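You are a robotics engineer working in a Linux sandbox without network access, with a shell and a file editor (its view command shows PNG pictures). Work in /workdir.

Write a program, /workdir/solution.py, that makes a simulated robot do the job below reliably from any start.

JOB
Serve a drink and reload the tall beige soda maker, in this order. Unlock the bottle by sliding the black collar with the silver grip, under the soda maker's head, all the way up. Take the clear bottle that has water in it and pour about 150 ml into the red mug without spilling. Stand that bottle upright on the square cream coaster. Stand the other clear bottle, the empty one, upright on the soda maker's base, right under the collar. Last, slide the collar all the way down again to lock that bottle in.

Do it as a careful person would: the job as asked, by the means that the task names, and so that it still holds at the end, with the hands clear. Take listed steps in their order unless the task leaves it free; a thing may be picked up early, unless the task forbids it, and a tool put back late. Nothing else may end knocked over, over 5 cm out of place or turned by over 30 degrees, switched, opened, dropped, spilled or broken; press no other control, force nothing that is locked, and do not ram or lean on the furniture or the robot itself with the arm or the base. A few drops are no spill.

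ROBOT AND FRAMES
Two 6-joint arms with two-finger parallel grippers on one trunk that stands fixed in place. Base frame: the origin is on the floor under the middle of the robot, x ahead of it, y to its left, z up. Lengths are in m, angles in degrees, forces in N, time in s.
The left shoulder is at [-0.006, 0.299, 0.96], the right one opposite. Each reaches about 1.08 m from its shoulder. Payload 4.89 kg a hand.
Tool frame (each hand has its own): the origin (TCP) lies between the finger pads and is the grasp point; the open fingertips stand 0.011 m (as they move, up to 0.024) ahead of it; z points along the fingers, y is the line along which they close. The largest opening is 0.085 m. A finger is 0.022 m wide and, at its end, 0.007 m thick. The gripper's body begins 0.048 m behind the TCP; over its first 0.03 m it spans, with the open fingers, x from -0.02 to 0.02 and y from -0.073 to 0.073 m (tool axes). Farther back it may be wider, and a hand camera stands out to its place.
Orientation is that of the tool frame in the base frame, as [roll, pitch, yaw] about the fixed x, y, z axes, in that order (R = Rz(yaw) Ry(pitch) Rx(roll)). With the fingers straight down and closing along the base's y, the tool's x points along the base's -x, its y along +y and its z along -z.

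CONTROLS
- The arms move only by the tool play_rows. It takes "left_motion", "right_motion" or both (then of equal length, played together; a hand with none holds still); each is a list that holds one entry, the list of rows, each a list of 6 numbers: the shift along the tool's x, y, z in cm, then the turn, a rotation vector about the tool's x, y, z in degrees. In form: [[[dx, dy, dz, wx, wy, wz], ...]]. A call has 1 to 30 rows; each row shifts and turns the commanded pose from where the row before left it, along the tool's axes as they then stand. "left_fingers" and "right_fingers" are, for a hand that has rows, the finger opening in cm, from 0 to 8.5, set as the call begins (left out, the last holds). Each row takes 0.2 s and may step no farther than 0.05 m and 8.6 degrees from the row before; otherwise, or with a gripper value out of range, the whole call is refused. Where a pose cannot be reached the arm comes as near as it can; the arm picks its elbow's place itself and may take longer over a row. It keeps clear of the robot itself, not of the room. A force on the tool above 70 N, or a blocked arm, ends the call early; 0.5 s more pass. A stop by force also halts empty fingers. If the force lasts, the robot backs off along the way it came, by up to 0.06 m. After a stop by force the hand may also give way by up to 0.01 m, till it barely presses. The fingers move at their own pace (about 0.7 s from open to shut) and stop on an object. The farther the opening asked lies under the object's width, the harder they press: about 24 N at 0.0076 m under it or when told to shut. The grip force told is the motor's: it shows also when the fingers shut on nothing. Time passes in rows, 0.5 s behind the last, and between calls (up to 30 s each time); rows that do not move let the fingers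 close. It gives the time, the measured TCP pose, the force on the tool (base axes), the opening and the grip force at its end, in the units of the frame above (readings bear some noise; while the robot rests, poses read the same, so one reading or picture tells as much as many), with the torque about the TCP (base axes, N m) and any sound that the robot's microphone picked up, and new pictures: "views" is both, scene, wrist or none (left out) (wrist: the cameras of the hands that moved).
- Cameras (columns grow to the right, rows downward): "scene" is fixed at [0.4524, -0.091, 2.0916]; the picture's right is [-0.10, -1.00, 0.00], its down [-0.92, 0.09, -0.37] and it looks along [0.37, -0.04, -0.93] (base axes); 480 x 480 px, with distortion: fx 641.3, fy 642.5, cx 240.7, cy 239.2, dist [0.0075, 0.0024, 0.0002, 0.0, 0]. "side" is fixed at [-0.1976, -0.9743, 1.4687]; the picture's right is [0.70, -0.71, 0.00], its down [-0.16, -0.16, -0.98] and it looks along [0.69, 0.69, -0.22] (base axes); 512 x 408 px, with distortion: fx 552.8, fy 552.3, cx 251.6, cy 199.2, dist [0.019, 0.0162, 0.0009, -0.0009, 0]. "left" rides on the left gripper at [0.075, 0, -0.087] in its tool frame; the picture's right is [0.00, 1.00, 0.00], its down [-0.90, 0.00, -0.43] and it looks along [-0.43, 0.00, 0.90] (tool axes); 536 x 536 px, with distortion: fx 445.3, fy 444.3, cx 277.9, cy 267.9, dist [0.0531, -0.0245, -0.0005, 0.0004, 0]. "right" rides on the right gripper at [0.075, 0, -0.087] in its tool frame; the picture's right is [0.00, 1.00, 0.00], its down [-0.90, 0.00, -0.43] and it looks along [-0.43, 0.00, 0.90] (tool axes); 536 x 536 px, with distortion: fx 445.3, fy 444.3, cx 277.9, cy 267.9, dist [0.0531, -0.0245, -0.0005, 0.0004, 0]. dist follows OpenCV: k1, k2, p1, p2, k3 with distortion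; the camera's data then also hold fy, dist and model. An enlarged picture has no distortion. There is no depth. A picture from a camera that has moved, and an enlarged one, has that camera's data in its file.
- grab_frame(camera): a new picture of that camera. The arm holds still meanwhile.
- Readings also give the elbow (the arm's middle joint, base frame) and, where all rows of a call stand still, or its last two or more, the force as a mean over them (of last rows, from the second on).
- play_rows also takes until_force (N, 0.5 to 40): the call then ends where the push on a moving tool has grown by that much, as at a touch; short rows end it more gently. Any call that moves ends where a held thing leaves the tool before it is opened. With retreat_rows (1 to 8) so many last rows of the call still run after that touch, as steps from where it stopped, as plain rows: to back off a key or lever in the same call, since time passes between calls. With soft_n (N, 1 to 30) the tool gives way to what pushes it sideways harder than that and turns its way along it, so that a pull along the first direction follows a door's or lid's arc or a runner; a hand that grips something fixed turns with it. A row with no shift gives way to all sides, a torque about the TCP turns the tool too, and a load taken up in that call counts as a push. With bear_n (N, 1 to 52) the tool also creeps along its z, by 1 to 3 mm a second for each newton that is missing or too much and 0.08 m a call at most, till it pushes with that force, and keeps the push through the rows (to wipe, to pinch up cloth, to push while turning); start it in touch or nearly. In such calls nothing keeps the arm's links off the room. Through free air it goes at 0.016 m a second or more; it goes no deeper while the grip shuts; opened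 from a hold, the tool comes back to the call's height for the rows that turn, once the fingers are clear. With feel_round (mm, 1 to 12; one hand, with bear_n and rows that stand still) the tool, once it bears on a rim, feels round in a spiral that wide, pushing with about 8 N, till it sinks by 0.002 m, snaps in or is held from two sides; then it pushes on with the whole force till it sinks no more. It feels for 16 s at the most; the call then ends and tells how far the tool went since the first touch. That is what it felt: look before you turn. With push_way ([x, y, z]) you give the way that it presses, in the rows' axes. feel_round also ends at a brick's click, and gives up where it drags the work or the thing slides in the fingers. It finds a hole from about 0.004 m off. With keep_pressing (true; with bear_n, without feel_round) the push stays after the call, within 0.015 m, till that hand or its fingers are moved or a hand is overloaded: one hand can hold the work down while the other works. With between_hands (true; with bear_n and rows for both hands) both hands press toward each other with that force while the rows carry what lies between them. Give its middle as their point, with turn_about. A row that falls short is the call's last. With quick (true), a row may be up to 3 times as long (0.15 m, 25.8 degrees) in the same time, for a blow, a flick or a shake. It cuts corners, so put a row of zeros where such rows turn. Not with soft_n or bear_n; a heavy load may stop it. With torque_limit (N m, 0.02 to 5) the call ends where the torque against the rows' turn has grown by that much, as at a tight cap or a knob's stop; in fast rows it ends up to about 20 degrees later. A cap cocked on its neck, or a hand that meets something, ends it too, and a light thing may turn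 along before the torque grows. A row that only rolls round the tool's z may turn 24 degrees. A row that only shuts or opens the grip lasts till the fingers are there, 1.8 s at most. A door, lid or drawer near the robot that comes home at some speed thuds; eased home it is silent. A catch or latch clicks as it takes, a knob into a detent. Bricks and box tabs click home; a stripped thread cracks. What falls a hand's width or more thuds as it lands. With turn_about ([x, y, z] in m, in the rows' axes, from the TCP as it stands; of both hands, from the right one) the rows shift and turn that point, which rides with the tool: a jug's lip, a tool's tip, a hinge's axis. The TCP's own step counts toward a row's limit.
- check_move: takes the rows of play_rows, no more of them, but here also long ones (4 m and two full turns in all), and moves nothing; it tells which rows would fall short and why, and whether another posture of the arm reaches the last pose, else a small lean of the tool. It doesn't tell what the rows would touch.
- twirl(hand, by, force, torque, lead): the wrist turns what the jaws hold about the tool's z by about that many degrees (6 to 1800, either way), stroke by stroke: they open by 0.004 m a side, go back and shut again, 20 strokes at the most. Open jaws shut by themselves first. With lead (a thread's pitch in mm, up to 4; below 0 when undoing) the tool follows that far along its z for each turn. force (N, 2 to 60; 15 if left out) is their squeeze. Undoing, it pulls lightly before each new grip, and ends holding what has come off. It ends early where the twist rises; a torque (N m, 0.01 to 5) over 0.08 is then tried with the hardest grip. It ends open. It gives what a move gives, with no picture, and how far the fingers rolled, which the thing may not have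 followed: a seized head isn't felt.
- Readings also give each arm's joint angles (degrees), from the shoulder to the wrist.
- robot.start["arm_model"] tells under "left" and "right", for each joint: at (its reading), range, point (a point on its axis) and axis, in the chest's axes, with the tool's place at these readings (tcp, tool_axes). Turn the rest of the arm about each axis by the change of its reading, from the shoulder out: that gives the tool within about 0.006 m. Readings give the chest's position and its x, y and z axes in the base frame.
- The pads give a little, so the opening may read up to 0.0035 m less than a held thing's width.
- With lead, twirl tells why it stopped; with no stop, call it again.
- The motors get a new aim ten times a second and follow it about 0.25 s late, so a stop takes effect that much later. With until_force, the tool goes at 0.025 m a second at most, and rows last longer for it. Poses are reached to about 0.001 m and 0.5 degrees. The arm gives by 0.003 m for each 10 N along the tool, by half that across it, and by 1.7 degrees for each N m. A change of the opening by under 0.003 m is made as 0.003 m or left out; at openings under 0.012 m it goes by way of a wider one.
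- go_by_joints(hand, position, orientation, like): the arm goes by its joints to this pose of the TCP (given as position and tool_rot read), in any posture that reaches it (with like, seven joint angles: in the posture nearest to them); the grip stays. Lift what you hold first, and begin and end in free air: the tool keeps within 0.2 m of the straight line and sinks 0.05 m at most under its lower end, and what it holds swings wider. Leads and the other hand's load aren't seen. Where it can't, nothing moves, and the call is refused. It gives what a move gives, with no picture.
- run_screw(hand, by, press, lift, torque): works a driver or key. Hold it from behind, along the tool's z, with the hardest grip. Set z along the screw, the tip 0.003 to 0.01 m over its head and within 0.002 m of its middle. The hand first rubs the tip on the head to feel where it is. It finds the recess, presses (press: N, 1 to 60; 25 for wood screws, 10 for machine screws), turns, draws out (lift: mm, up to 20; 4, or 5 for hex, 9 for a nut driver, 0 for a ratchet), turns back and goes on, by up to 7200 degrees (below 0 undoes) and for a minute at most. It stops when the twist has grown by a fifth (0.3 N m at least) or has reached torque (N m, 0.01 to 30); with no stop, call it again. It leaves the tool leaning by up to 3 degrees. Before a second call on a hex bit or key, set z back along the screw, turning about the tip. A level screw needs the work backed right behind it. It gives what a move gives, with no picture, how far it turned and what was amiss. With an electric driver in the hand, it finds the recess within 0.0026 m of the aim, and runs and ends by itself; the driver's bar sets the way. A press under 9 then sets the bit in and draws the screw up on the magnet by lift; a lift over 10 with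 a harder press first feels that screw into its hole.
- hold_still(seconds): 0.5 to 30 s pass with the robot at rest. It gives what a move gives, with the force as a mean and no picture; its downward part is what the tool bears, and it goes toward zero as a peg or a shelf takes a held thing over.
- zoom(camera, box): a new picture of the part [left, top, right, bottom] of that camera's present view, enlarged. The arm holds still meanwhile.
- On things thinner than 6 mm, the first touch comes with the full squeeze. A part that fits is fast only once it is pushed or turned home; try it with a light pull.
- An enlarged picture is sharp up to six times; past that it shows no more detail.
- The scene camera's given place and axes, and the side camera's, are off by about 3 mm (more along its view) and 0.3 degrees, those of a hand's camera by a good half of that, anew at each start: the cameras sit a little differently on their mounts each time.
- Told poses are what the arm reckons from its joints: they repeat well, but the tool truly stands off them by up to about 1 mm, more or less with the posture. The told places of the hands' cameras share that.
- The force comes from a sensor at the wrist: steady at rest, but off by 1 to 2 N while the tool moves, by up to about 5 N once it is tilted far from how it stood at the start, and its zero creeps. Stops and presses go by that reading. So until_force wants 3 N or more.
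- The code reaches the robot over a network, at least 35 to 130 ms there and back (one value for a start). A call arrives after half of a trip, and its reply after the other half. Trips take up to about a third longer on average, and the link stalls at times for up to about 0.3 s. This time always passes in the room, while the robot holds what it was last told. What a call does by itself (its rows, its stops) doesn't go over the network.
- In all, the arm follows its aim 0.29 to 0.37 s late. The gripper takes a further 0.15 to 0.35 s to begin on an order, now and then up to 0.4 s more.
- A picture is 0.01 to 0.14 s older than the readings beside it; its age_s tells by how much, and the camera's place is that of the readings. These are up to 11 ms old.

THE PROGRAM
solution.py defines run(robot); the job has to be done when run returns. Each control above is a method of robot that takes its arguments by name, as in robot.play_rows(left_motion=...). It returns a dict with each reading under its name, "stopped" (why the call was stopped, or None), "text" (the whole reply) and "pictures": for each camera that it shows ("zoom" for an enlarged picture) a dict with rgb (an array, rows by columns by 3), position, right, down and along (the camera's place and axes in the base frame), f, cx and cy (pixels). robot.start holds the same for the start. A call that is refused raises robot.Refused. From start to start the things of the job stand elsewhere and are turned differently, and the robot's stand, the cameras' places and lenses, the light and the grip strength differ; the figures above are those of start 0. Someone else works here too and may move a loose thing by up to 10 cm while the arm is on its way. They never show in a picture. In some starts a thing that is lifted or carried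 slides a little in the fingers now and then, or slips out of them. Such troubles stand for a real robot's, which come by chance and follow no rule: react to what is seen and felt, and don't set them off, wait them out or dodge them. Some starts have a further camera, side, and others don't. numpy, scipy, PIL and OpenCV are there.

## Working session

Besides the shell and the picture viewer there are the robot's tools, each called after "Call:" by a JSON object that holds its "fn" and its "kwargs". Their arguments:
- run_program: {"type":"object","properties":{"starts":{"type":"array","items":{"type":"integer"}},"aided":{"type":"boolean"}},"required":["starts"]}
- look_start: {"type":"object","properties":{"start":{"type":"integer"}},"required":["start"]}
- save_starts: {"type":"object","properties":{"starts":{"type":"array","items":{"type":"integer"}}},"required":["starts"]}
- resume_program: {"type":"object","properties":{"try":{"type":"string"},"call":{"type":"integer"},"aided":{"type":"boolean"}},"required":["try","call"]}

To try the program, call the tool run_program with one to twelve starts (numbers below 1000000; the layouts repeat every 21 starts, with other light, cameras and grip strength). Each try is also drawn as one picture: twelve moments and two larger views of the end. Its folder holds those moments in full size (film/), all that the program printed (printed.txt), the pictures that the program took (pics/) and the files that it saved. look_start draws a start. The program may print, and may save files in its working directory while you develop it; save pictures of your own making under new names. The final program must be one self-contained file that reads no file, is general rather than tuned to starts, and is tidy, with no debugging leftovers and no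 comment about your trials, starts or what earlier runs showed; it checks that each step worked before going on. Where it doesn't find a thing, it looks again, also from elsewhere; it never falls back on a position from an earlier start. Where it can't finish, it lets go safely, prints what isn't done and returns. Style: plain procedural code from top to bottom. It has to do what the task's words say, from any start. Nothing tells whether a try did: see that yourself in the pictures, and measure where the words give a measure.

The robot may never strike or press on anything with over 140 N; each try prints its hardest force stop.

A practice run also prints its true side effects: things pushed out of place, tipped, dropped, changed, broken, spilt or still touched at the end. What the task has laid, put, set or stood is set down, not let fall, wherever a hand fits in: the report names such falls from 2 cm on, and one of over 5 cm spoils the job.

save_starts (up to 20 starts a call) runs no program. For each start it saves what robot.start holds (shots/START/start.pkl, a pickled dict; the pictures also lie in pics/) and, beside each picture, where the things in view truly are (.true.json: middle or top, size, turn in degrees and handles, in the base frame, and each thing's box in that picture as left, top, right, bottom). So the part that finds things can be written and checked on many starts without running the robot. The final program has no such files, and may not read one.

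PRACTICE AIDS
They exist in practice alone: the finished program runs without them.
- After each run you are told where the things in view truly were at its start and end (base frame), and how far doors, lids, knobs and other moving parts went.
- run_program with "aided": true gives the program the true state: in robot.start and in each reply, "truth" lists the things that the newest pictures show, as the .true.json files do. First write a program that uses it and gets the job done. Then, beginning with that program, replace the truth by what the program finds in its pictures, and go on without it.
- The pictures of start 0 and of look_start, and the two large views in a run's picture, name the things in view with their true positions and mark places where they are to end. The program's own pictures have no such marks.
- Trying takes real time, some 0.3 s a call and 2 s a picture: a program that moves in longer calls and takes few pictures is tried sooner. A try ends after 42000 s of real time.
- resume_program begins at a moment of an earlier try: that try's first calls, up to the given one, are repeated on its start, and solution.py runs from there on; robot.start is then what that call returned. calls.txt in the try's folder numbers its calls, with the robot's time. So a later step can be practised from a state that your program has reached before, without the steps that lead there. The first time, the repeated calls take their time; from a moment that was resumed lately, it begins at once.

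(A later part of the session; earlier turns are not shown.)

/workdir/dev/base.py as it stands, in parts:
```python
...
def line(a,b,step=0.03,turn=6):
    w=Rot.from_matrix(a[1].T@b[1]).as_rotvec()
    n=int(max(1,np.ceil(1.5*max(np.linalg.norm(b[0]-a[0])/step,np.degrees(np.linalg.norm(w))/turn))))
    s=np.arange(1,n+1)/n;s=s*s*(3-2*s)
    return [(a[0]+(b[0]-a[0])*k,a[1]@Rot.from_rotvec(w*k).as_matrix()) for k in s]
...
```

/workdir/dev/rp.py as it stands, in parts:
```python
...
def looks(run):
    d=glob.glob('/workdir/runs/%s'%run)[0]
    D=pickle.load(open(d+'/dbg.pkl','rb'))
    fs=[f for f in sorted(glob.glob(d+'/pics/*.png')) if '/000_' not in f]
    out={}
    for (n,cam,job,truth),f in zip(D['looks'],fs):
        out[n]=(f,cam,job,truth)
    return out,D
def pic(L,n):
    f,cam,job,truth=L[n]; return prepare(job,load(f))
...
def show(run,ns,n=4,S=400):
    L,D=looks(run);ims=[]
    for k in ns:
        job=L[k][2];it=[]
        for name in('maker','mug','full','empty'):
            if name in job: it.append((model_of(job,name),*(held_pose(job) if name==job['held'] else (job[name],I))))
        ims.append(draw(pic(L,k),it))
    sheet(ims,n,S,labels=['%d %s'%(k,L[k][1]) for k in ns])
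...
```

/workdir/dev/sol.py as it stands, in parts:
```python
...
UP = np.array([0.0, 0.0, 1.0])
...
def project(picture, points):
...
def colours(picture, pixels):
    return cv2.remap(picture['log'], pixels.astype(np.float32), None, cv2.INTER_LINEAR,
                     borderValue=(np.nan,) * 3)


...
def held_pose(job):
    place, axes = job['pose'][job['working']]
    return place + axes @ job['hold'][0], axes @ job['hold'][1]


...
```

```bash
cd /workdir/dev && cat p3.py
```

```text
# ---------------------------------------------------------------- moving

def command(job, control, **arguments):
    """Call one of the robot's controls and note the readings."""
    reply = getattr(job['robot'], control)(**arguments)
    for hand in OTHER:
        if hand + '_position' in reply:
            axes = Rotation.from_euler('xyz', reply[hand + '_tool_rot'], degrees=True).as_matrix()
            job['pose'][hand] = (np.array(reply[hand + '_position']), axes)
            job['opening'][hand] = reply[hand + '_grip_width']
    dbg_reply(job, control, arguments, reply)  #DBG
    return reply


def play(job, hand, poses, **options):
    """One row for each pose."""
    rows = [[*(100 * a[1].T @ (b[0] - a[0])), *Rotation.from_matrix(a[1].T @ b[1]).as_rotvec(degrees=True)]
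            for a, b in zip([job['pose'][hand]] + poses, poses)]
    return command(job, 'play_rows', **{hand + '_motion': [np.array(rows).tolist()]}, **options)


def move(job, hand, pose, step=0.04, **options):
    """Go straight to a pose, easing in and out, by at most about that step a row."""
    start = job['pose'][hand]
    count = min(30, steps_between(start, pose, step / 1.5, 5) + 1)
    shares = np.arange(1, count + 1) / count
    return play(job, hand, list(zip(*between(start, pose, shares ** 2 * (3 - 2 * shares)))), **options)


def reach(job, hand, pose, step=0.04):
    """Move, and make sure that the hand got there."""
    for _ in range(2):
        stopped = move(job, hand, pose, step)['stopped']
        if stopped:
            raise RuntimeError(f'the {hand} hand was stopped: {stopped}')
        if steps_between(job['pose'][hand], pose, 0.003, 1.5) == 1:
            return
    raise RuntimeError(f'the {hand} hand fell short of its pose')


def fingers(job, hand, opening):
    command(job, 'play_rows', **{hand + '_motion': [[[0] * 6] * 3], hand + '_fingers': 100 * opening})
    return job['opening'][hand]


def force_up(reply, hand):
    return reply.get(hand + '_mean force', reply[hand + '_contact_force'])[2]


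def watching(arm, target, offset=(0, 0, 0)):
    """A pose out of the way, from which the hand's camera faces the target."""
    hand, wrist = arm
    outward = 1 if hand == 'left' else -1
    place = (PARK[wrist] + offset) * [1, outward, 1]
    sight = target - place - ([-0.05, 0, 0.1] if wrist == OVER else [-0.1, 0, 0.05])
    heading = outward * np.clip(outward * np.degrees(np.arctan2(sight[1], sight[0])), -45, 18)
    pitch = np.degrees(np.arctan2(-sight[2], np.hypot(*sight[:2]))) - 21 * wrist
    return place, tool_axes(heading, np.clip(pitch, 0, 22 if wrist == OVER else 75), CAMERA_ROLL[wrist])


def resting(arm):
    return watching(arm, np.array([0.9, 0.0 if arm[0] == 'left' else -0.22, 1.05]))


def take_posture(job, arm):
    """Swing a free hand to its resting pose, with the wrist joint over or under the tool."""
    place, axes = resting(arm)
    like = [15, -5, 0, 60, -65, -90, 0] if arm[1] == OVER else [15, -10, 0, 70, 85, 90, 0]
    with warnings.catch_warnings(action='ignore'):
        orientation = Rotation.from_matrix(axes).as_euler('xyz', degrees=True)
    command(job, 'go_by_joints', hand=arm[0], position=place.tolist(), orientation=orientation.tolist(), like=like)
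    job['wrist'][arm[0]] = arm[1]
    if steps_between(job['pose'][arm[0]], (place, axes), 0.01, 3) > 1:
        raise RuntimeError(f'the {arm[0]} hand did not reach its resting pose')


def follow_route(job, arm, goal, go=reach):
    """Go to a pose by a way that is clear; False if there is none."""
    hand = arm[0]
    hold = job['hold'] if job['held'] and hand == job['working'] else None
    way = route(arm, job['pose'][hand], goal, obstacles(job, hand), hold, job['opening'][hand])
    for pose in way or []:
        go(job, hand, pose)
    return way is not None


def park(job):
    """Take the working hand out of the way."""
    if job['working']:
        arm = (job['working'], job['wrist'][job['working']])
        if not follow_route(job, arm, resting(arm)):
            raise RuntimeError(f'the {arm[0]} hand has no clear way back')
        job['working'] = None


def travel(job, arm, goal):
    """Put this arm to work and bring it to a pose; False if it has no clear way there."""
    hand, wrist = arm
    if job['working'] != hand or job['wrist'][hand] != wrist:
        park(job)
    if job['wrist'][hand] != wrist:
        take_posture(job, arm)
    job['working'] = hand
    return follow_route(job, arm, goal)


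# ---------------------------------------------------------------- looking

TILES = grid(np.arange(0.67, 1.1, 0.1), np.arange(-0.65, 0.26, 0.1), [COUNTER])
VIEWPOINTS = [(0, 0, 0), (0.11, 0.2, -0.03), (0.09, 0, -0.1)]


def pictures_of(job, target, offset=(0, 0, 0), cameras=('left', 'right', 'scene')):
    """Turn the free hands' cameras on a target and take pictures."""
    for hand in OTHER:
        if hand != job['working'] and hand in cameras and target is not None:
            arm = (hand, job['wrist'][hand])
            pose = watching(arm, target, offset)
            if steps_between(job['pose'][hand], pose, 0.01, 8) > 1:
                follow_route(job, arm, pose, move)
    job['pictures'] = [prepare(job, command(job, 'grab_frame', camera=camera)['pictures'][camera])
                       for camera in cameras]
    return job['pictures']


def note_place(job, name, pictures, tiles):
    """Look for a thing in pictures and note where it stands; False if it doesn't show."""
    score, place, axes = search(job, name, pictures, tiles)
    dbg_found(job, name, pictures, score, place, axes)  #DBG
    if score < ENOUGH[name]:
        return False
    model = model_of(job, name)
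    place = refine(pictures, model, place, axes)
    showing = [np.linalg.norm(picture['position'] - place) for picture in pictures
               if match(picture, model, place, square(0.004, 0.004), 0.005, axes).max() > 0.25]
    distance = min(showing, default=2.0)
    if name not in job or distance < 1.4 * job['range'][name] or np.linalg.norm(place - job[name]) > 0.009:
        job[name], job['range'][name] = place, distance
        if name == 'mug':
            job['handle'] = handle_heading(pictures, place)
    dbg_place(job, name, place, distance)  #DBG
    return True


def find(job, name):
    """Look for a thing around its last place, then all over and from elsewhere; how far it has moved."""
    last = job.get(name)
    for offset in VIEWPOINTS:
        pictures = pictures_of(job, np.array([0.85, -0.1, COUNTER]) if last is None
                               else last + (0.2 if name == 'maker' else 0.05) * UP, offset)
        near = last is not None and note_place(job, name, pictures, last + square(0.1, 0.1))
        if near or note_place(job, name, pictures, TILES):
            return 0.0 if last is None else np.linalg.norm(job[name] - last)
    raise RuntimeError(f'the {name} bottle was not found' if name in ('full', 'empty')
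                       else f'the {name} was not found')


def survey(job):
    """Find everything on the counter."""
    pictures = pictures_of(job, None)
    for name in ('maker', 'mug', 'coaster', 'empty'):
        note_place(job, name, pictures, TILES)
    note_place(job, 'press', pictures, TILES[TILES[:, 0] > 0.9])
    note_place(job, 'jug', pictures, TILES[(TILES[:, 0] < 0.9) & (TILES[:, 1] < -0.3)])
    for name in ('maker', 'mug', 'coaster', 'empty'):
        if name not in job:
            find(job, name)
    job['full'], job['range']['full'] = uses_of(job, 'empty')[0], job['range']['maker']


def check_hold(job):
    """Make sure that the bottle is in the hand and note how it sits there; the pictures."""
    pictures = pictures_of(job, held_pose(job)[0] + 0.1 * UP, cameras=tuple(OTHER))
    change, score = fit_hold(job, pictures)
    dbg_hold(job, pictures, change, score)  #DBG
    if score > 0.4 and (np.linalg.norm(change[[0, 2]]) > 0.004 or abs(change[3]) > 2.5):
        foot, axes = job['hold']
        swing = turn([0, 1, 0], change[3])
        job['hold'] = (swing @ (foot + axes @ (change[:3] * [1, 0, 1])), swing @ axes)
    return pictures


# ---------------------------------------------------------------- the collar

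def collar_height(job, pictures):
    """How far the collar is raised."""
    lifts = np.arange(-0.01, COLLAR_TRAVEL + 0.01, 0.0005)
    shifts = grid([0.0], np.arange(-0.002, 0.0021, 0.001), lifts)
    fit = sum(match(picture, COLLAR, job['maker'], shifts, 0.0015)
              / np.linalg.norm(picture['position'] - job['maker']) for picture in pictures)
    return shifts[fit.argmax(), 2]


def slide_collar(job, raised):
    """Pinch the silver grip and slide the collar to that end of its travel."""
    sign = 1 if raised else -1
    for _ in range(5):
        for _, arm, heading, pitch, roll in collar_choices(job, raised)[:6]:
            if travel(job, arm, collar_way(job, heading, pitch, roll, raised)[0]):
                break
        else:
            raise RuntimeError('no clear way to the collar')
        hand = arm[0]
        if find(job, 'maker') > 0.012:
            continue
        way, seen = collar_way(job, heading, pitch, roll, raised), collar_height(job, job['pictures'])
        fingers(job, hand, 0.024)
        reach(job, hand, way[0])
        reach(job, hand, way[1], 0.015)
        free = force_up(command(job, 'hold_still', seconds=0.5), hand)
        if 0.005 < fingers(job, hand, 0.004) < 0.015:
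            dbg_collar(job, hand, way, free)  #DBG
            move(job, hand, way[2], 0.005, until_force=40)
            dbg_collar(job, hand, way, free)  #DBG
            for _ in range(3):
                short = sign * (way[2][0][2] - job['pose'][hand][0][2]) + 0.001
                if short < 0.0004:
                    break
                move(job, hand, shifted(job['pose'][hand], sign * min(short, 0.003) * UP))
                dbg_collar(job, hand, way, free)  #DBG
            for _ in range(4):
                push = force_up(command(job, 'hold_still', seconds=0.5), hand) - free
                if abs(push) < 2.5:
                    break
                move(job, hand, shifted(job['pose'][hand], np.clip(0.00015 * push, -0.003, 0.003) * UP))
                dbg_collar(job, hand, way, free)  #DBG
        fingers(job, hand, 0.022)
        reach(job, hand, shifted(job['pose'][hand], -0.06 * ahead(heading)), 0.015)
        pictures = pictures_of(job, job['maker'] + 0.2 * UP, cameras=tuple(OTHER))
        height = np.clip(job['raised'] + collar_height(job, pictures) - seen, 0, COLLAR_TRAVEL)
        print('   collar height %.1f seen %.1f %.1f' % (1000 * height, 1000 * seen, 1000 * collar_height(job, pictures)), dbg_truth(job, 'collar'))  #DBG
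        job['raised'] = raised if abs(height - raised) < 0.003 else height
        note_place(job, 'maker', pictures, [job['maker']])
        if job['raised'] == raised:
            return
    raise RuntimeError('the collar did not slide to its end')


# ---------------------------------------------------------------- the bottles

def take(job, name, uses):
    """Take up a bottle with a grip that suits its uses; the spot to stand it on first, if need be."""
    for _ in range(6):
        for _, arm, hold, spot in taking_choices(job, name, uses)[:4]:
            heading = standing_choices(job, name, job[name], arm, hold)[0][1]
            if travel(job, arm, shifted(grasp_way(job[name], heading, hold)[0], 0 * UP)):
                break
        else:
            raise RuntimeError(f'no clear way to the {name} bottle')
        hand = arm[0]
        print('take', name, arm, [i for i, h in enumerate(HOLDS) if h[2] is hold], heading, spot)  #DBG
        if job['opening'][hand] < OPEN - 0.002:
            fingers(job, hand, OPEN)
        if find(job, name) > 0.012:
            continue
        back, grasp = grasp_way(job[name], heading, hold)
        reach(job, hand, back)
        reach(job, hand, grasp, 0.015)
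        width = 2 * np.interp(-(hold[1].T @ hold[0])[2], *PROFILE)
        if abs(fingers(job, hand, 0.0) - width) < 0.008:
            job['held'], job['hold'] = name, hold
            out, lifted = setting_way(job, job[name], heading, hold)
            reach(job, hand, lifted, 0.004)
            reach(job, hand, out, 0.015)
            check_hold(job)
            return spot
        fingers(job, hand, OPEN)
        reach(job, hand, back, 0.015)
    raise RuntimeError(f'the {name} bottle could not be gripped')


def lower_and_let_go(job, foot, heading):
    """Lower the held bottle till it stands, open the hand and draw it back."""
    hand = job['working']
    lowest = hand_for(job['hold'], foot - 0.012 * UP, turn(UP, heading))
    count = min(30, steps_between(job['pose'][hand], lowest, 0.001, 1))
    reply = play(job, hand, list(zip(*between(job['pose'][hand], lowest, np.arange(1, count + 1) / count))),
                 until_force=3.5)
    print('   touch', reply['stopped'], 'foot %.1f' % (1000 * (held_pose(job)[0] - foot)[2]), reply[hand + '_contact_force'])  #DBG
    if not reply['stopped']:
        raise RuntimeError(f'the {job["held"]} bottle found no ground')
    job['released'] = job['pose'][hand]
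    fingers(job, hand, OPEN)
    job[job['held']], job['range'][job['held']], job['held'] = foot, 2.0, None
    reach(job, hand, shifted(job['pose'][hand], -STAND_OFF * ahead(heading)), 0.015)


def stand(job, base, spot=None):
    """Stand the held bottle on the coaster or the maker, or on a spot; the heading, or None if it can't."""
    name, hand = job['held'], job['working']
    arm = (hand, job['wrist'][hand])
    for _ in range(5):
        foot = uses_of(job, name)[0] if base else spot
        for _, heading in standing_choices(job, name, foot, arm, job['hold'])[:4]:
            if travel(job, arm, setting_way(job, foot, heading, job['hold'])[0]):
                break
        else:
            return None
        print('stand', name, base, heading)  #DBG
        if not base or find(job, base) < 0.012:
            break
    check_hold(job)
    foot = uses_of(job, name)[0] if base else spot
    for pose in setting_way(job, foot, heading, job['hold']):
        reach(job, hand, pose, 0.015)
    lower_and_let_go(job, foot, heading)
    find(job, name)
    return heading


def stand_anywhere(job):
    if all(stand(job, None, spot) is None for spot in free_spots(job, job['held'])):
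        raise RuntimeError(f'no room to set the {job["held"]} bottle down')


def fetch(job, name, uses):
    """Get a bottle into a hand that can use it, if need be by way of a spot on the counter."""
    for _ in range(3):
        spot = take(job, name, uses)
        if spot is None:
            return
        if stand(job, None, spot) is None:
            stand_anywhere(job)
    raise RuntimeError(f'no grip on the {name} bottle serves')


def deliver(job, name, base):
    """Stand a bottle on its base; the hand's heading there."""
    for _ in range(3):
        if not job['held']:
            fetch(job, name, uses_of(job, name))
        heading = stand(job, base)
        if heading is None:
            stand_anywhere(job)
        elif np.linalg.norm(job[name] - uses_of(job, name)[0]) < 0.015:
            return heading
    raise RuntimeError(f'the {name} bottle does not stand on the {base}')


def neck_offset(job):
    """The shift that brings the empty bottle right under the collar, from close-ups of both."""
    sides, offsets = [], []
    middle = job['maker'] + 0.24 * UP
    for hand, picture in zip(OTHER, pictures_of(job, middle, cameras=tuple(OTHER))):
        u, v = project(picture, middle)
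        half = 0.1 * picture['f'] / np.linalg.norm(middle - picture['position'])
        box = [int(u - half), int(v - half), int(u + half), int(v + half)]
        close = prepare(job, command(job, 'zoom', camera=hand, box=box)['pictures']['zoom'])
        side = np.cross(UP, middle - close['position'])
        side /= np.linalg.norm(side)
        collar, neck = (refine([close], model, place) for model, place in (
            (model_of(job, 'maker')[:1], job['maker']), (BOTTLE, job['empty'])))
        sides.append(side[:2])
        offsets.append(side @ (collar - neck))
    return np.r_[np.linalg.solve(sides, offsets), 0.0]


def centre_bottle(job, heading):
    """Check that the empty bottle stands right under the collar, and shift it if not."""
    arm, foot = (job['working'], job['wrist'][job['working']]), uses_of(job, 'empty')[0]
    for tries_left in (2, 1, 0):
        park(job)
        offset = neck_offset(job)
        print('   neck offset', (offset * 1000).round(1), 'true', dbg_truth(job, 'offset'))  #DBG
        if np.linalg.norm(offset) < (0.002 if tries_left else 0.005):
            return
        grasp = job['released']
        if not tries_left or not travel(job, arm, shifted(grasp, -STAND_OFF * ahead(heading))):
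            break
        reach(job, arm[0], grasp, 0.015)
        fingers(job, arm[0], 0.0)
        job['held'] = 'empty'
        reach(job, arm[0], shifted(grasp, 0.005 * UP), 0.004)
        reach(job, arm[0], shifted(grasp, 0.005 * UP + offset), 0.004)
        lower_and_let_go(job, np.r_[held_pose(job)[0][:2], foot[2]], heading)
    raise RuntimeError('the empty bottle does not stand right under the collar')


# ---------------------------------------------------------------- pouring

def water_held(job):
    pictures = check_hold(job)
    volume, score = water_in(pictures, held_pose(job)[0])
    print('   water %.0f score %.2f' % (volume, score), [np.round(water_in([p], held_pose(job)[0]), 2) for p in pictures])  #DBG
    if score < 0.15:
        raise RuntimeError('the water level does not show')
    return volume


def tip(job, heading, side, volume, wanted):
    """Tip the bottle till about so much has run out, as felt by its weight, and right it again."""
    hand = job['working']

    def tilt_through(tilts):
        reply = play(job, hand, pouring_way(job, heading, side, job['hold'], tilts))
        if reply['stopped']:
            raise RuntimeError(f'the pouring was stopped: {reply["stopped"]}')
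        return reply

    def weigh():
        reply = command(job, 'hold_still', seconds=0.5)
        return reply['t'], -force_up(reply, hand) / 0.00981

    brink, tilt = tilt_that_keeps(volume) - 4, tilt_that_keeps(volume - wanted - 70)
    eased = (1 - np.cos(np.linspace(0, np.pi, 25)[1:])) / 2
    tilt_through(brink * eased)
    r = tilt_through(np.linspace(brink, tilt, int((tilt - brink) / 1.5) + 2)[1:])
    print('   tilt %.1f -> %.1f' % (brink + 4, tilt), r['t'], -force_up(r, hand) / 0.00981)  #DBG
    log = [weigh()]
    for _ in range(12):
        log.append(weigh())
        first, rate = ((a[1] - b[1]) / (b[0] - a[0]) for a, b in (log[:2], log[-2:]))
        missing = wanted - (1.9 * first + log[0][1] - log[-1][1] + 0.9 * rate)
        if missing < 0.8 * rate or rate < 2:
            time.sleep(float(np.clip(missing / max(rate, 2), 0, 1)))
            break
    print('   log', [(round(t - r['t'], 2), round(w, 1)) for t, w in log], 'missing %.0f' % missing)  #DBG
    back = np.linspace(tilt, brink, 6)[1:]
    tilt_through(np.r_[back, brink * (1 - np.sin(np.linspace(0, np.pi / 2, 25)[1:]) ** 1.5)])


def serve(job):
    """Pour a serving into the mug, and check it by the water left in the bottle."""
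    before = None
    for _ in range(7):
        if not job['held']:
            fetch(job, 'full', uses_of(job, 'full'))
        arm = (job['working'], job['wrist'][job['working']])
        for _, heading, side in pouring_choices(job, arm, job['hold'])[:4]:
            if travel(job, arm, pouring_way(job, heading, side, job['hold'], [0])[0]):
                break
        else:
            stand_anywhere(job)
            continue
        print('pour', heading, side)  #DBG
        if find(job, 'mug') > 0.012:
            continue
        volume = water_held(job)
        before = before or volume
        reach(job, arm[0], pouring_way(job, heading, side, job['hold'], [0])[0])
        tip(job, heading, side, volume, SERVING - (before - volume))
        poured = before - water_held(job)
        print('   POURED %.0f' % poured)  #DBG
        if poured > SERVING - 18:
            job['served'] = True
            return poured
    raise RuntimeError('the mug did not get its serving')


# ---------------------------------------------------------------- the job

def give_up(job):
    """Set down what is held and take the hand away, as far as that can be done."""
    try:
        if job['held']:
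            stand_anywhere(job)
        park(job)
    except (RuntimeError, job['robot'].Refused) as trouble:
        print(f'While clearing up: {trouble}.')


def run(robot):
    job = {'robot': robot, 'pose': {}, 'opening': {}, 'wrist': {}, 'range': {}, 'working': None,
           'held': None, 'hold': None, 'raised': 0.0, 'served': False}
    to_do = ['unlock the bottle', 'pour the drink', 'stand the bottle on the coaster',
             'stand the empty bottle under the collar', 'lock it in']
    try:
        for hand in OTHER:
            take_posture(job, (hand, UNDER))
        survey(job)

        slide_collar(job, COLLAR_TRAVEL)
        to_do.pop(0)

        spot = spot_aside(job)
        if spot is not None:
            fetch(job, 'empty', [spot])
            if stand(job, None, spot) is None:
                stand_anywhere(job)
        poured = serve(job)
        to_do.pop(0)

        deliver(job, 'full', 'coaster')
        to_do.pop(0)

        centre_bottle(job, deliver(job, 'empty', 'maker'))
        to_do.pop(0)

        slide_collar(job, 0.0)
        to_do.pop(0)
        park(job)
        print(f'Done: about {poured:.0f} ml served, and the soda maker is reloaded.')
    except (RuntimeError, robot.Refused) as trouble:
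        print(f'Stopped: {trouble}. Not done: {"; ".join(to_do) or "clear the hands"}.')
        give_up(job)
    dbg_end(job)  #DBG
```

```bash
cd /workdir/dev && cat dbg.py rp.py t10.py; ls; ls ../runs
```

```text
import pickle, builtins
def print(*a):
    text = ' '.join(str(x) for x in a)
    open('log.txt', 'a').write(text + '\n')
    if text.startswith(('Done', 'Stopped', 'While', 'calls', '   !!')): builtins.print(text)
DBG = {'truth': {}, 'calls': [], 'looks': [], 'n': 0}
def dbg_reply(job, control, arguments, reply):
    DBG['n'] += 1
    DBG['calls'].append((control, arguments, {k: v for k, v in reply.items() if k != 'pictures'}))
    if control in ('grab_frame', 'zoom'):
        p = list(reply['pictures'].values())[0]
        DBG['looks'].append((DBG['n'], arguments['camera'], {k: (dict(v) if isinstance(v, dict) else v) for k, v in job.items() if k not in ('robot', 'pictures')}, reply.get('truth')))
    T = DBG['truth']
    for t in reply.get('truth') or []:
        name = t['name']
        if name == 'soda bottle':
            c = np.array(t['centre'])
            if 'full' not in T and abs(t['foot_top_z'][0] - 0.92) < 0.003: name = 'full'
            elif 'empty' not in T and abs(t['foot_top_z'][0] - 0.9) < 0.003: name = 'empty'
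            elif job['held']:
                o = 'empty' if job['held'] == 'full' else 'full'
                name = o if o in T and np.linalg.norm(c - T[o]['centre']) < np.linalg.norm(c - held_pose(job)[0] - 0.11 * UP) else job['held']
            else:
                name = min(('full', 'empty'), key=lambda k: np.linalg.norm(c[:2] - (job[k][:2] if k in job else np.array(T[k]['centre'][:2]) if k in T else 9)))
        old = T.get(name)
        T[name] = t
        if old and name != job['held'] and name in ('full', 'empty', 'mug', 'transfer coaster', 'soda maker', 'milk jug', 'citrus press') and old.get('_free', True):
            a, b = (np.array(x.get('centre', x.get('top'))) for x in (old, t))
            if np.linalg.norm(a - b) > 0.004: print('   !! MOVED', name, a, b, old.get('yaw'), t.get('yaw'), 'call', DBG['n'])
        t['_free'] = name != job['held']
    if reply.get('stopped'): print('   call', DBG['n'], 'stopped:', reply['stopped'])
    for k, v in reply.items():
        if 'sound' in k or 'heard' in k: print('   call', DBG['n'], k, v)
def dbg_truth(job, name):
    T = DBG['truth']
    try:
        if name == 'mug':
            return np.r_[T['mug']['centre'][:2], 0.9] - 0.02 * ahead(T['mug']['yaw'])
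        if name == 'coaster': return np.r_[T['transfer coaster']['centre'][:2], 0.9]
        if name == 'maker': return np.r_[T['bottle collar']['centre'][:2], 0.9] + [0.017, 0, 0]
        if name == 'collar': return round(46 - 1000 * T['bottle collar']['now'], 1)
        if name == 'offset': return ((dbg_truth(job, 'maker') - dbg_truth(job, 'empty'))[:2] * 1000).round(1)
        return np.r_[T[name]['centre'][:2], T[name]['foot_top_z'][0]]
    except KeyError:
        return None
def dbg_found(job, name, pictures, score, place, axes):
    DBG['last'] = '%-7s #%d score %.2f [%s]' % (name, DBG['n'], score, ' '.join('%.2f' % match(p, model_of(job, name), place, np.zeros((1, 3)), 0.005, axes)[0] for p in pictures))
    if score < ENOUGH[name]: print('   NOT FOUND', DBG['last'], place.round(3), dbg_truth(job, name))
def dbg_place(job, name, place, distance):
    t = dbg_truth(job, name)
    e = (place[:2].round(3),) if t is None else ('err', ((place - t)[:2] * 1000).round(1), 'kept', ((job[name] - t)[:2] * 1000).round(1))
    h = ('handle', job['handle'], DBG['truth'].get('mug', {}).get('yaw')) if name == 'mug' else ()
    print('  ', DBG['last'], 'd %.2f' % distance, *e, *h)
def dbg_hold(job, pictures, change, score):
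    t = DBG['truth'].get(job['held']); foot, axes = held_pose(job); e = ''
    if t: e = 'true', (axes.T @ (np.array(t['centre']) - foot - 0.1115 * axes[:, 2]) * 1000).round(1).tolist(), 'tilt', t['tilt'], 'mine %.1f' % np.degrees(np.arccos(min(1, axes[2, 2])))
    print('   hold #%d' % DBG['n'], (change * [1000, 1000, 1000, 1]).round(1), 'score %.2f' % score, 'w', job['opening'][job['working']], *e)
def dbg_collar(job, hand, way, free):
    r = DBG['calls'][-1][2]
    print('   collar z %.1f F %.1f' % (1000 * (job['pose'][hand][0][2] - way[1][0][2]), force_up(r, hand) - free), r[hand + '_contact_force'][:2], r[hand + '_grip_width'])
def dbg_end(job):
    print('calls', DBG['n'], 'looks', len(DBG['looks']), 't', [c[2]['t'] for c in DBG['calls'] if 't' in c[2]][-1], 'cpu %.0f' % time.process_time())
    pickle.dump(DBG, open('dbg.pkl', 'wb'))
import pickle,glob,re,sys,json,builtins
import sol
from sol import *
from cam import load
print=builtins.print
np.set_printoptions(precision=3,suppress=True,linewidth=200)
def looks(run):
    d=glob.glob('/workdir/runs/%s'%run)[0]
    D=pickle.load(open(d+'/dbg.pkl','rb'))
    fs=[f for f in sorted(glob.glob(d+'/pics/*.png')) if '/000_' not in f]
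    out={}
    for (n,cam,job,truth),f in zip(D['looks'],fs):
        out[n]=(f,cam,job,truth)
    return out,D
def pic(L,n):
    f,cam,job,truth=L[n]; return prepare(job,load(f))
def draw(p,items=(),gain=1.3):
    im=np.clip(p['rgb'][:,:,::-1]*gain,0,255).astype(np.uint8).copy()
    im[np.isnan(p['log'][...,0])]//=2; im[np.isnan(p['log'][...,0]),0]+=60
    for model,place,axes in items:
        for part,_,_ in model:
            q,_=outline(p,part@axes.T+place,40)
            for u in project(p,q): cv2.circle(im,(int(round(u[0])),int(round(u[1]))),1,(0,255,255),-1)
    return im
def sheet(ims,n=4,S=400,out='/workdir/dev/g.png',labels=None):
    o=[]
    for i,im in enumerate(ims):
        sc=S/max(im.shape[:2]); im=cv2.resize(im,None,fx=sc,fy=sc,interpolation=cv2.INTER_AREA if sc<1 else cv2.INTER_CUBIC)
        z=np.zeros((S,S,3),np.uint8); z[:im.shape[0],:im.shape[1]]=im[:S,:S]
        if labels: cv2.putText(z,str(labels[i]),(5,18),0,0.55,(0,255,0),2)
        o.append(z)
    while len(o)%n: o.append(np.zeros_like(o[0]))
    cv2.imwrite(out,np.vstack([np.hstack(o[i:i+n]) for i in range(0,len(o),n)]))
I=np.eye(3)
def show(run,ns,n=4,S=400):
    L,D=looks(run);ims=[]
    for k in ns:
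        job=L[k][2];it=[]
        for name in('maker','mug','full','empty'):
            if name in job: it.append((model_of(job,name),*(held_pose(job) if name==job['held'] else (job[name],I))))
        ims.append(draw(pic(L,k),it))
    sheet(ims,n,S,labels=['%d %s'%(k,L[k][1]) for k in ns])
if __name__=='__main__':
    if len(sys.argv)==2: print({k:v[1][0] for k,v in looks(sys.argv[1])[0].items()})
    else: show(sys.argv[1],[int(a) for a in sys.argv[2:]],*( (3,536) if len(sys.argv)<=8 else (4,400)))
from rp import *
import matplotlib; matplotlib.use('Agg'); import matplotlib.pyplot as plt
L,D=looks('011_start6')
ns=[34,42,51,62,79,161,165,172]
fig,ax=plt.subplots(len(ns),2,figsize=(16,14))
levels=np.arange(0.03,0.165,0.0003)
for row,n in enumerate(ns):
    p=pic(L,n);job=L[n][2];foot=held_pose(job)[0] if job['held'] else job['full']
    v=(foot-p['position']);hd=np.degrees(np.arctan2(v[1],v[0]))
    for col,base in enumerate((0,180)):
        a=np.radians(hd+base+np.arange(-60,61,4));ring=0.036*np.c_[np.cos(a),np.sin(a),0*a]
        uv=project(p,foot+ring+levels[:,None,None]*UP); px=max(1.3,0.0007*p['f']/np.linalg.norm(v+0.1*UP))
        d=uv-project(p,foot+ring+(levels[:,None,None]-0.001)*UP); d/=np.linalg.norm(d,axis=-1,keepdims=True)
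        st=colours(p,uv-px*d)-colours(p,uv+px*d)
        for f,c in((st[...,0],'r'),(st[...,2],'b'),(st[...,2]-st[...,0],'k')): ax[row,col].plot(levels*1000,np.nansum(np.tanh(f*8),1)/len(a),c)
        ax[row,col].set_title('%d %s'%(n,'far' if base==0 else 'near'),fontsize=8);ax[row,col].set_ylim(-1,1);ax[row,col].grid()
plt.tight_layout();plt.savefig('g.png',dpi=90)
base.py
build.sh
cam.py
data.py
dbg.py
g.png
g2.png
grid.py
kin.py
layouts.pkl
m1.png
m2.png
m3.png
mont.py
p1.py
p2.py
p3.py
rp.py
sol.py
summ.py
t1.py
t10.py
t2.py
t3.py
t4.py
t5.py
t6.py
t7.py
t8.py
t9.py
tplan.py
vis.py
003_start6
004_start6
005_start6
006_start6
007_start19
008_start19
009_start0
009_start1
009_start10
009_start11
009_start2
009_start3
009_start37
009_start4
009_start5
009_start7
009_start8
009_start9
010_start6
011_start6
```

```bash
cd /workdir/dev && cat > plot.py <<'EOF'
import cv2, numpy as np
COL={'r':(0,0,255),'g':(0,160,0),'b':(255,0,0),'k':(0,0,0),'m':(255,0,255),'c':(200,200,0)}
def panel(curves,xlim,ylim,title='',W=600,H=150,xt=10,marks=()):
    im=np.full((H,W,3),255,np.uint8)
    X=lambda x:(np.asarray(x)-xlim[0])/(xlim[1]-xlim[0])*W
    Y=lambda y:H-(np.asarray(y)-ylim[0])/(ylim[1]-ylim[0])*H
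    for x in np.arange(np.ceil(xlim[0]/xt)*xt,xlim[1],xt):
        cv2.line(im,(int(X(x)),0),(int(X(x)),H),(225,225,225)); cv2.putText(im,'%g'%x,(int(X(x)),H-2),0,0.3,(90,90,90))
    cv2.line(im,(0,int(Y(0))),(W,int(Y(0))),(150,150,150))
    for m in marks: cv2.line(im,(int(X(m)),0),(int(X(m)),H),(0,200,255))
    for x,y,c in curves:
        ok=np.isfinite(y)
        cv2.polylines(im,[np.c_[X(x),Y(y)][ok].astype(np.int32)],False,COL[c],1,cv2.LINE_AA)
    cv2.putText(im,title,(4,12),0,0.42,(0,0,0)); cv2.rectangle(im,(0,0),(W-1,H-1),(0,0,0))
    return im
def save(panels,n=2,out='/workdir/dev/g.png'):
    while len(panels)%n: panels.append(np.full_like(panels[0],255))
    cv2.imwrite(out,np.vstack([np.hstack(panels[i:i+n]) for i in range(0,len(panels),n)]))
EOF
cat > t10.py <<'EOF'
from rp import *
import plot
L,D=looks('011_start6')
ns=[34,42,51,62,79,161,165,172]
levels=np.arange(0.03,0.165,0.0003);P=[]
for row,n in enumerate(ns):
    p=pic(L,n);job=L[n][2];foot=held_pose(job)[0] if job['held'] else job['full']
    v=(foot-p['position']);hd=np.degrees(np.arctan2(v[1],v[0]))
    for col,base in enumerate((0,180)):
        a=np.radians(hd+base+np.arange(-60,61,4));ring=0.036*np.c_[np.cos(a),np.sin(a),0*a]
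        uv=project(p,foot+ring+levels[:,None,None]*UP); px=max(1.3,0.0007*p['f']/np.linalg.norm(v+0.1*UP))
        d=uv-project(p,foot+ring+(levels[:,None,None]-0.001)*UP); d/=np.linalg.norm(d,axis=-1,keepdims=True)
        st=colours(p,uv-px*d)-colours(p,uv+px*d)
        P.append(plot.panel([(levels*1000,np.nansum(np.tanh(f*8),1)/len(a),c) for f,c in((st[...,0],'r'),(st[...,2],'b'),(st[...,2]-st[...,0],'k'))],(30,165),(-1,1),'%d %s'%(n,'far' if base==0 else 'near'),H=120))
plot.save(P,out='g2.png')
show('011_start6',ns,4,400)
EOF
python t10.py
```

```text
(no output)
```

View /workdir/dev/g.png

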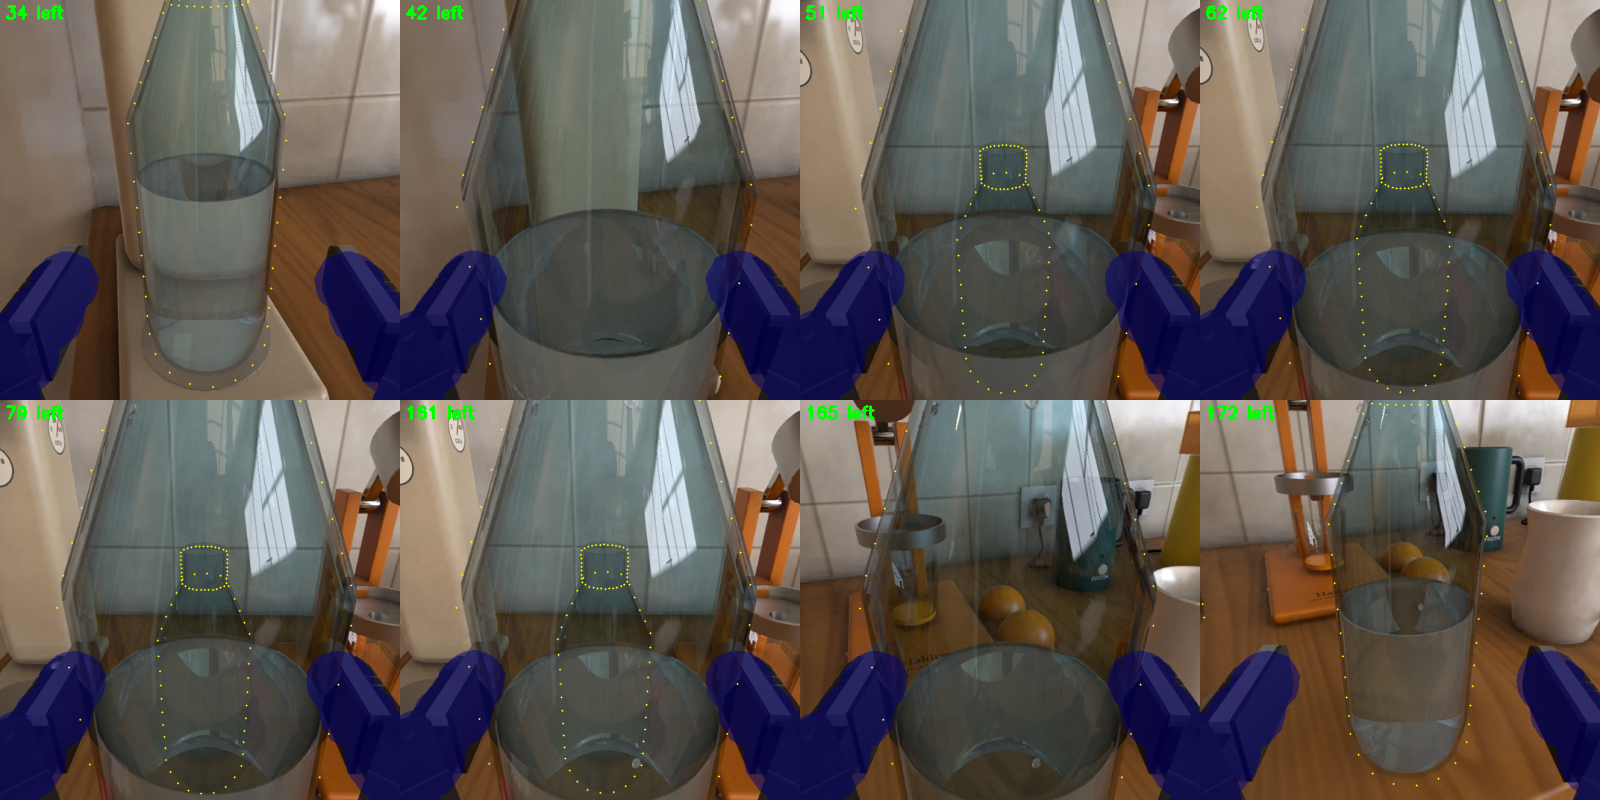

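View /workdir/dev/g2.png

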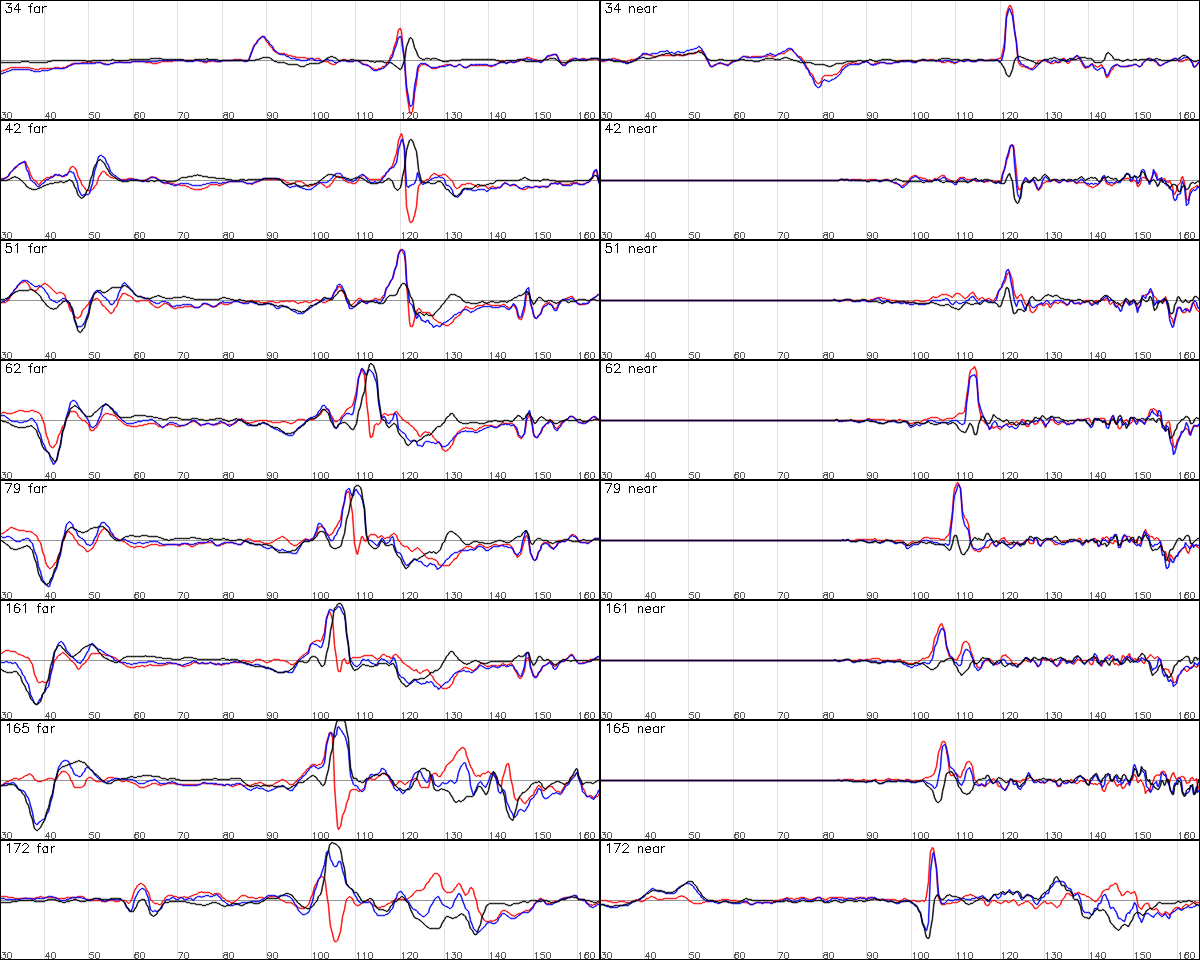

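```bash
cd /workdir && cut -c1-230 runs/011_start6/log.txt
```

```text
   maker   #5 score 1.29 [0.76 0.32 0.19] d 0.80 err [-3.3 -0.5] kept [-3.3 -0.5]
   mug     #5 score 2.35 [0.81 0.84 0.70] d 0.69 err [-2.2 -0.8] kept [-2.2 -0.8] handle 210.0 -150.0
   coaster #5 score 1.84 [0.68 0.28 0.90] d 0.63 err [-0.7 -0.5] kept [-0.7 -0.5]
   empty   #5 score 1.82 [0.65 0.75 0.43] d 0.77 err [ 1.8 -0.4] kept [ 1.8 -0.4]
   press   #5 score 1.33 [0.63 0.69 0.00] d 0.82 [ 0.996 -0.297]
   NOT FOUND jug     #5 score 0.45 [0.00 0.44 0.00] [ 0.765 -0.5    0.9  ] None
   maker   #11 score 1.60 [0.42 0.76 0.27] d 0.35 err [1.7 1.6] kept [1.7 1.6]
   collar z -0.1 F 0.2 [0.3, 0.7] 0.0095
   collar z 45.6 F -15.5 [2.4, -0.9] 0.0095
   collar z 47.0 F -15.1 [2.5, 1.0] 0.0095
   collar z 46.2 F -10.6 [-0.9, 1.7] 0.0095
   collar z 46.0 F -6.1 [-1.7, -0.9] 0.0095
   collar z 45.9 F -3.9 [-1.0, -1.4] 0.0095
   collar z 45.9 F -1.0 [-1.0, -1.6] 0.0095
   collar height 44.5 seen 0.5 45.0 46.0
   maker   #30 score 0.95 [0.27 0.53] d 0.38 err [-1.6  2.2] kept [-1.6  2.2]
take full ('left', 1) [0] -15.0 None
   full    #36 score 1.12 [0.29 0.62 0.07] d 0.25 err [-0.6  0.7] kept [-0.6  0.7]
   hold #43 [-1.4  0.5  0.6 -0.9] score 0.63 w 0.0794 true [0.6, -0.7, 0.1] tilt 0 mine 0.2
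pour 0.0 -1
   mug     #49 score 0.81 [0.00 0.00 0.66] d 1.16 err [ 1.9 -0.8] kept [-2.2 -0.8] handle 210.0 -150.0
   hold #52 [ 1.1  0.1 -0.5 -0.2] score 0.51 w 0.0794 true [0.4, -0.9, 0.3] tilt 0 mine 0.0
   water 617 score 0.25 [array([6.1693e+02, 1.7000e-01]), array([6.3367e+02, 1.0000e-01])]
   tilt 72.1 -> 82.0 96.3 703.3639143730887
   log [(1.2, 691.1), (2.4, 682.0), (3.5, 670.7), (4.6, 667.7), (5.8, 669.7)] missing 116
   hold #63 [ 0.2 -0.1  0.6 -0. ] score 0.46 w 0.0794 true [0.6, -0.1, 0.5] tilt 0 mine 0.3
   water 629 score 0.30 [array([4.6123e+02, 2.6000e-01]), array([6.2697e+02, 1.3000e-01])]
   POURED -12
pour 0.0 -1
   mug     #68 score 0.85 [0.00 0.00 0.70] d 1.16 err [ 2.5 -0.5] kept [-2.2 -0.8] handle 210.0 -150.0
   hold #71 [ 1.3  0.4 -0.2 -0.4] score 0.49 w 0.0794 true [1.1, 0.0, 0.5] tilt 1 mine 0.4
   water 617 score 0.24 [array([6.1693e+02, 1.9000e-01]), array([6.7385e+02, 1.7000e-01])]
   tilt 72.1 -> 82.0 126.4 642.2018348623853
   log [(1.1, 639.1), (2.3, 635.1), (3.4, 634.0)] missing 138
   hold #80 [ 0.2 -0.1  0.4  0.1] score 0.46 w 0.0794 true [1.4, -0.5, -0.0] tilt 0 mine 0.3
   water 632 score 0.24 [array([4.4449e+02, 2.3000e-01]), array([6.2362e+02, 1.2000e-01])]
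   POURED -15
pour 0.0 -1
   mug     #85 score 0.85 [0.00 0.00 0.70] d 1.16 err [ 2.2 -1.4] kept [-2.2 -0.8] handle 210.0 -150.0
   hold #88 [ 2.2 -0.2  0.7  1.1] score 0.50 w 0.0794 true [1.1, -0.4, 0.3] tilt 0 mine 0.2
   water 672 score 0.21 [array([4.4784e+02, 2.4000e-01]), array([6.7385e+02, 1.4000e-01])]
   tilt 65.9 -> 82.0 155.0 632.0081549439349
   log [(1.2, 627.9), (2.3, 629.0)] missing 209
   hold #96 [ 1.3  0.8 -0.1 -0.5] score 0.48 w 0.0794 true [0.6, -0.4, 0.0] tilt 0 mine 0.3
   water 622 score 0.24 [array([4.4449e+02, 3.1000e-01]), array([6.253e+02, 1.200e-01])]
   POURED -5
pour 0.0 -1
   mug     #101 score 0.85 [0.00 0.00 0.70] d 1.16 err [ 2.2 -1.4] kept [-2.2 -0.8] handle 210.0 -150.0
   hold #104 [ 0.4 -0.1  0.3  0.4] score 0.48 w 0.0794 true [0.4, 0.2, -0.1] tilt 0 mine 0.2
   water 617 score 0.29 [array([6.1693e+02, 2.0000e-01]), array([6.7385e+02, 1.3000e-01])]
   tilt 72.1 -> 82.0 181.9 621.8144750254842
   log [(1.1, 638.1), (2.3, 634.0), (3.4, 635.1)] missing 141
   hold #113 [ 1.4  0.9 -0.2  0.5] score 0.48 w 0.0794 true [0.7, -0.1, -0.1] tilt 0 mine 0.1
   water 665 score 0.23 [array([4.3779e+02, 1.5000e-01]), array([6.3702e+02, 1.2000e-01])]
   POURED -49
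pour 0.0 -1
   mug     #118 score 0.85 [0.00 0.00 0.70] d 1.16 err [ 1.9 -0.8] kept [-2.2 -0.8] handle 210.0 -150.0
   hold #121 [0.2 0.  0.6 0. ] score 0.47 w 0.0794 true [0.6, 0.0, -0.4] tilt 0 mine 0.1
   water 667 score 0.27 [array([6.1358e+02, 1.6000e-01]), array([6.6715e+02, 1.5000e-01])]
   tilt 66.7 -> 82.0 210.4 601.4271151885831
   log [(1.2, 626.9), (2.3, 629.0)] missing 207
   hold #129 [ 1.2  0.5 -0.5 -0.1] score 0.49 w 0.0794 true [1.3, -0.6, -0.3] tilt 0 mine 0.3
   water 632 score 0.27 [array([6.3199e+02, 1.4000e-01]), array([6.3199e+02, 1.3000e-01])]
   POURED -15
pour 0.0 -1
   mug     #134 score 0.85 [0.00 0.00 0.70] d 1.16 err [ 2.2 -1.4] kept [-2.2 -0.8] handle 210.0 -150.0
   hold #137 [ 1.  -0.   0.7  1.4] score 0.51 w 0.0794 true [1.0, -0.5, -0.2] tilt 1 mine 0.4
   water 612 score 0.28 [array([6.119e+02, 2.200e-01]), array([6.6213e+02, 1.3000e-01])]
   tilt 72.5 -> 82.0 237.0 570.8460754332314
   log [(1.2, 603.5), (2.3, 599.4), (3.5, 602.4)] missing 139
   hold #146 [0.3 0.  0.5 0.5] score 0.44 w 0.0794 true [1.5, -0.1, -0.0] tilt 0 mine 0.4
   water 634 score 0.24 [array([4.3612e+02, 1.8000e-01]), array([6.3367e+02, 1.3000e-01])]
   POURED -17
pour 0.0 -1
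   mug     #151 score 0.84 [0.00 0.00 0.69] d 1.16 err [ 3.1 -0.8] kept [-2.2 -0.8] handle 210.0 -150.0
   hold #154 [ 0.5 -0.1  0.5  1. ] score 0.50 w 0.0794 true [1.3, 0.4, 0.7] tilt 0 mine 0.3
   water 612 score 0.27 [array([6.119e+02, 2.100e-01]), array([6.6882e+02, 1.5000e-01])]
   tilt 72.5 -> 82.0 264.5 591.2334352701325
   log [(1.1, 636.1), (2.3, 637.1)] missing 148
   hold #162 [ 1.6  0.5 -0.2 -0.2] score 0.48 w 0.0794 true [0.5, 0.2, -0.1] tilt 0 mine 0.3
   water 630 score 0.22 [array([4.3109e+02, 1.3000e-01]), array([6.3869e+02, 1.2000e-01])]
   POURED -13
Stopped: the mug did not get its serving. Not done: pour the drink; stand the bottle on the coaster; stand the empty bottle under the collar; lock it in.
stand full None -22.5
   hold #166 [ 3.6 -0.4  2.9 10.6] score 0.36 w 0.0794 true [0.4, -0.3, 0.0] tilt 0 mine 0.1
   call 169 stopped: stopped in row 14 (left hand): the force on the tool changed by as much as was asked; the commanded pose now lies on the row's line, as far along as the tool got
   touch stopped in row 14 (left hand): the force on the tool changed by as much as was asked; the commanded pose now lies on the row's line, as far along as the tool got foot 0.2 [0.7, 0.6, -2.4]
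   full    #174 score 1.59 [0.25 0.51 0.68] d 0.25 err [ 3.4 -0. ] kept [ 3.4 -0. ]
calls 175 looks 67 t 297.9 cpu 24
```

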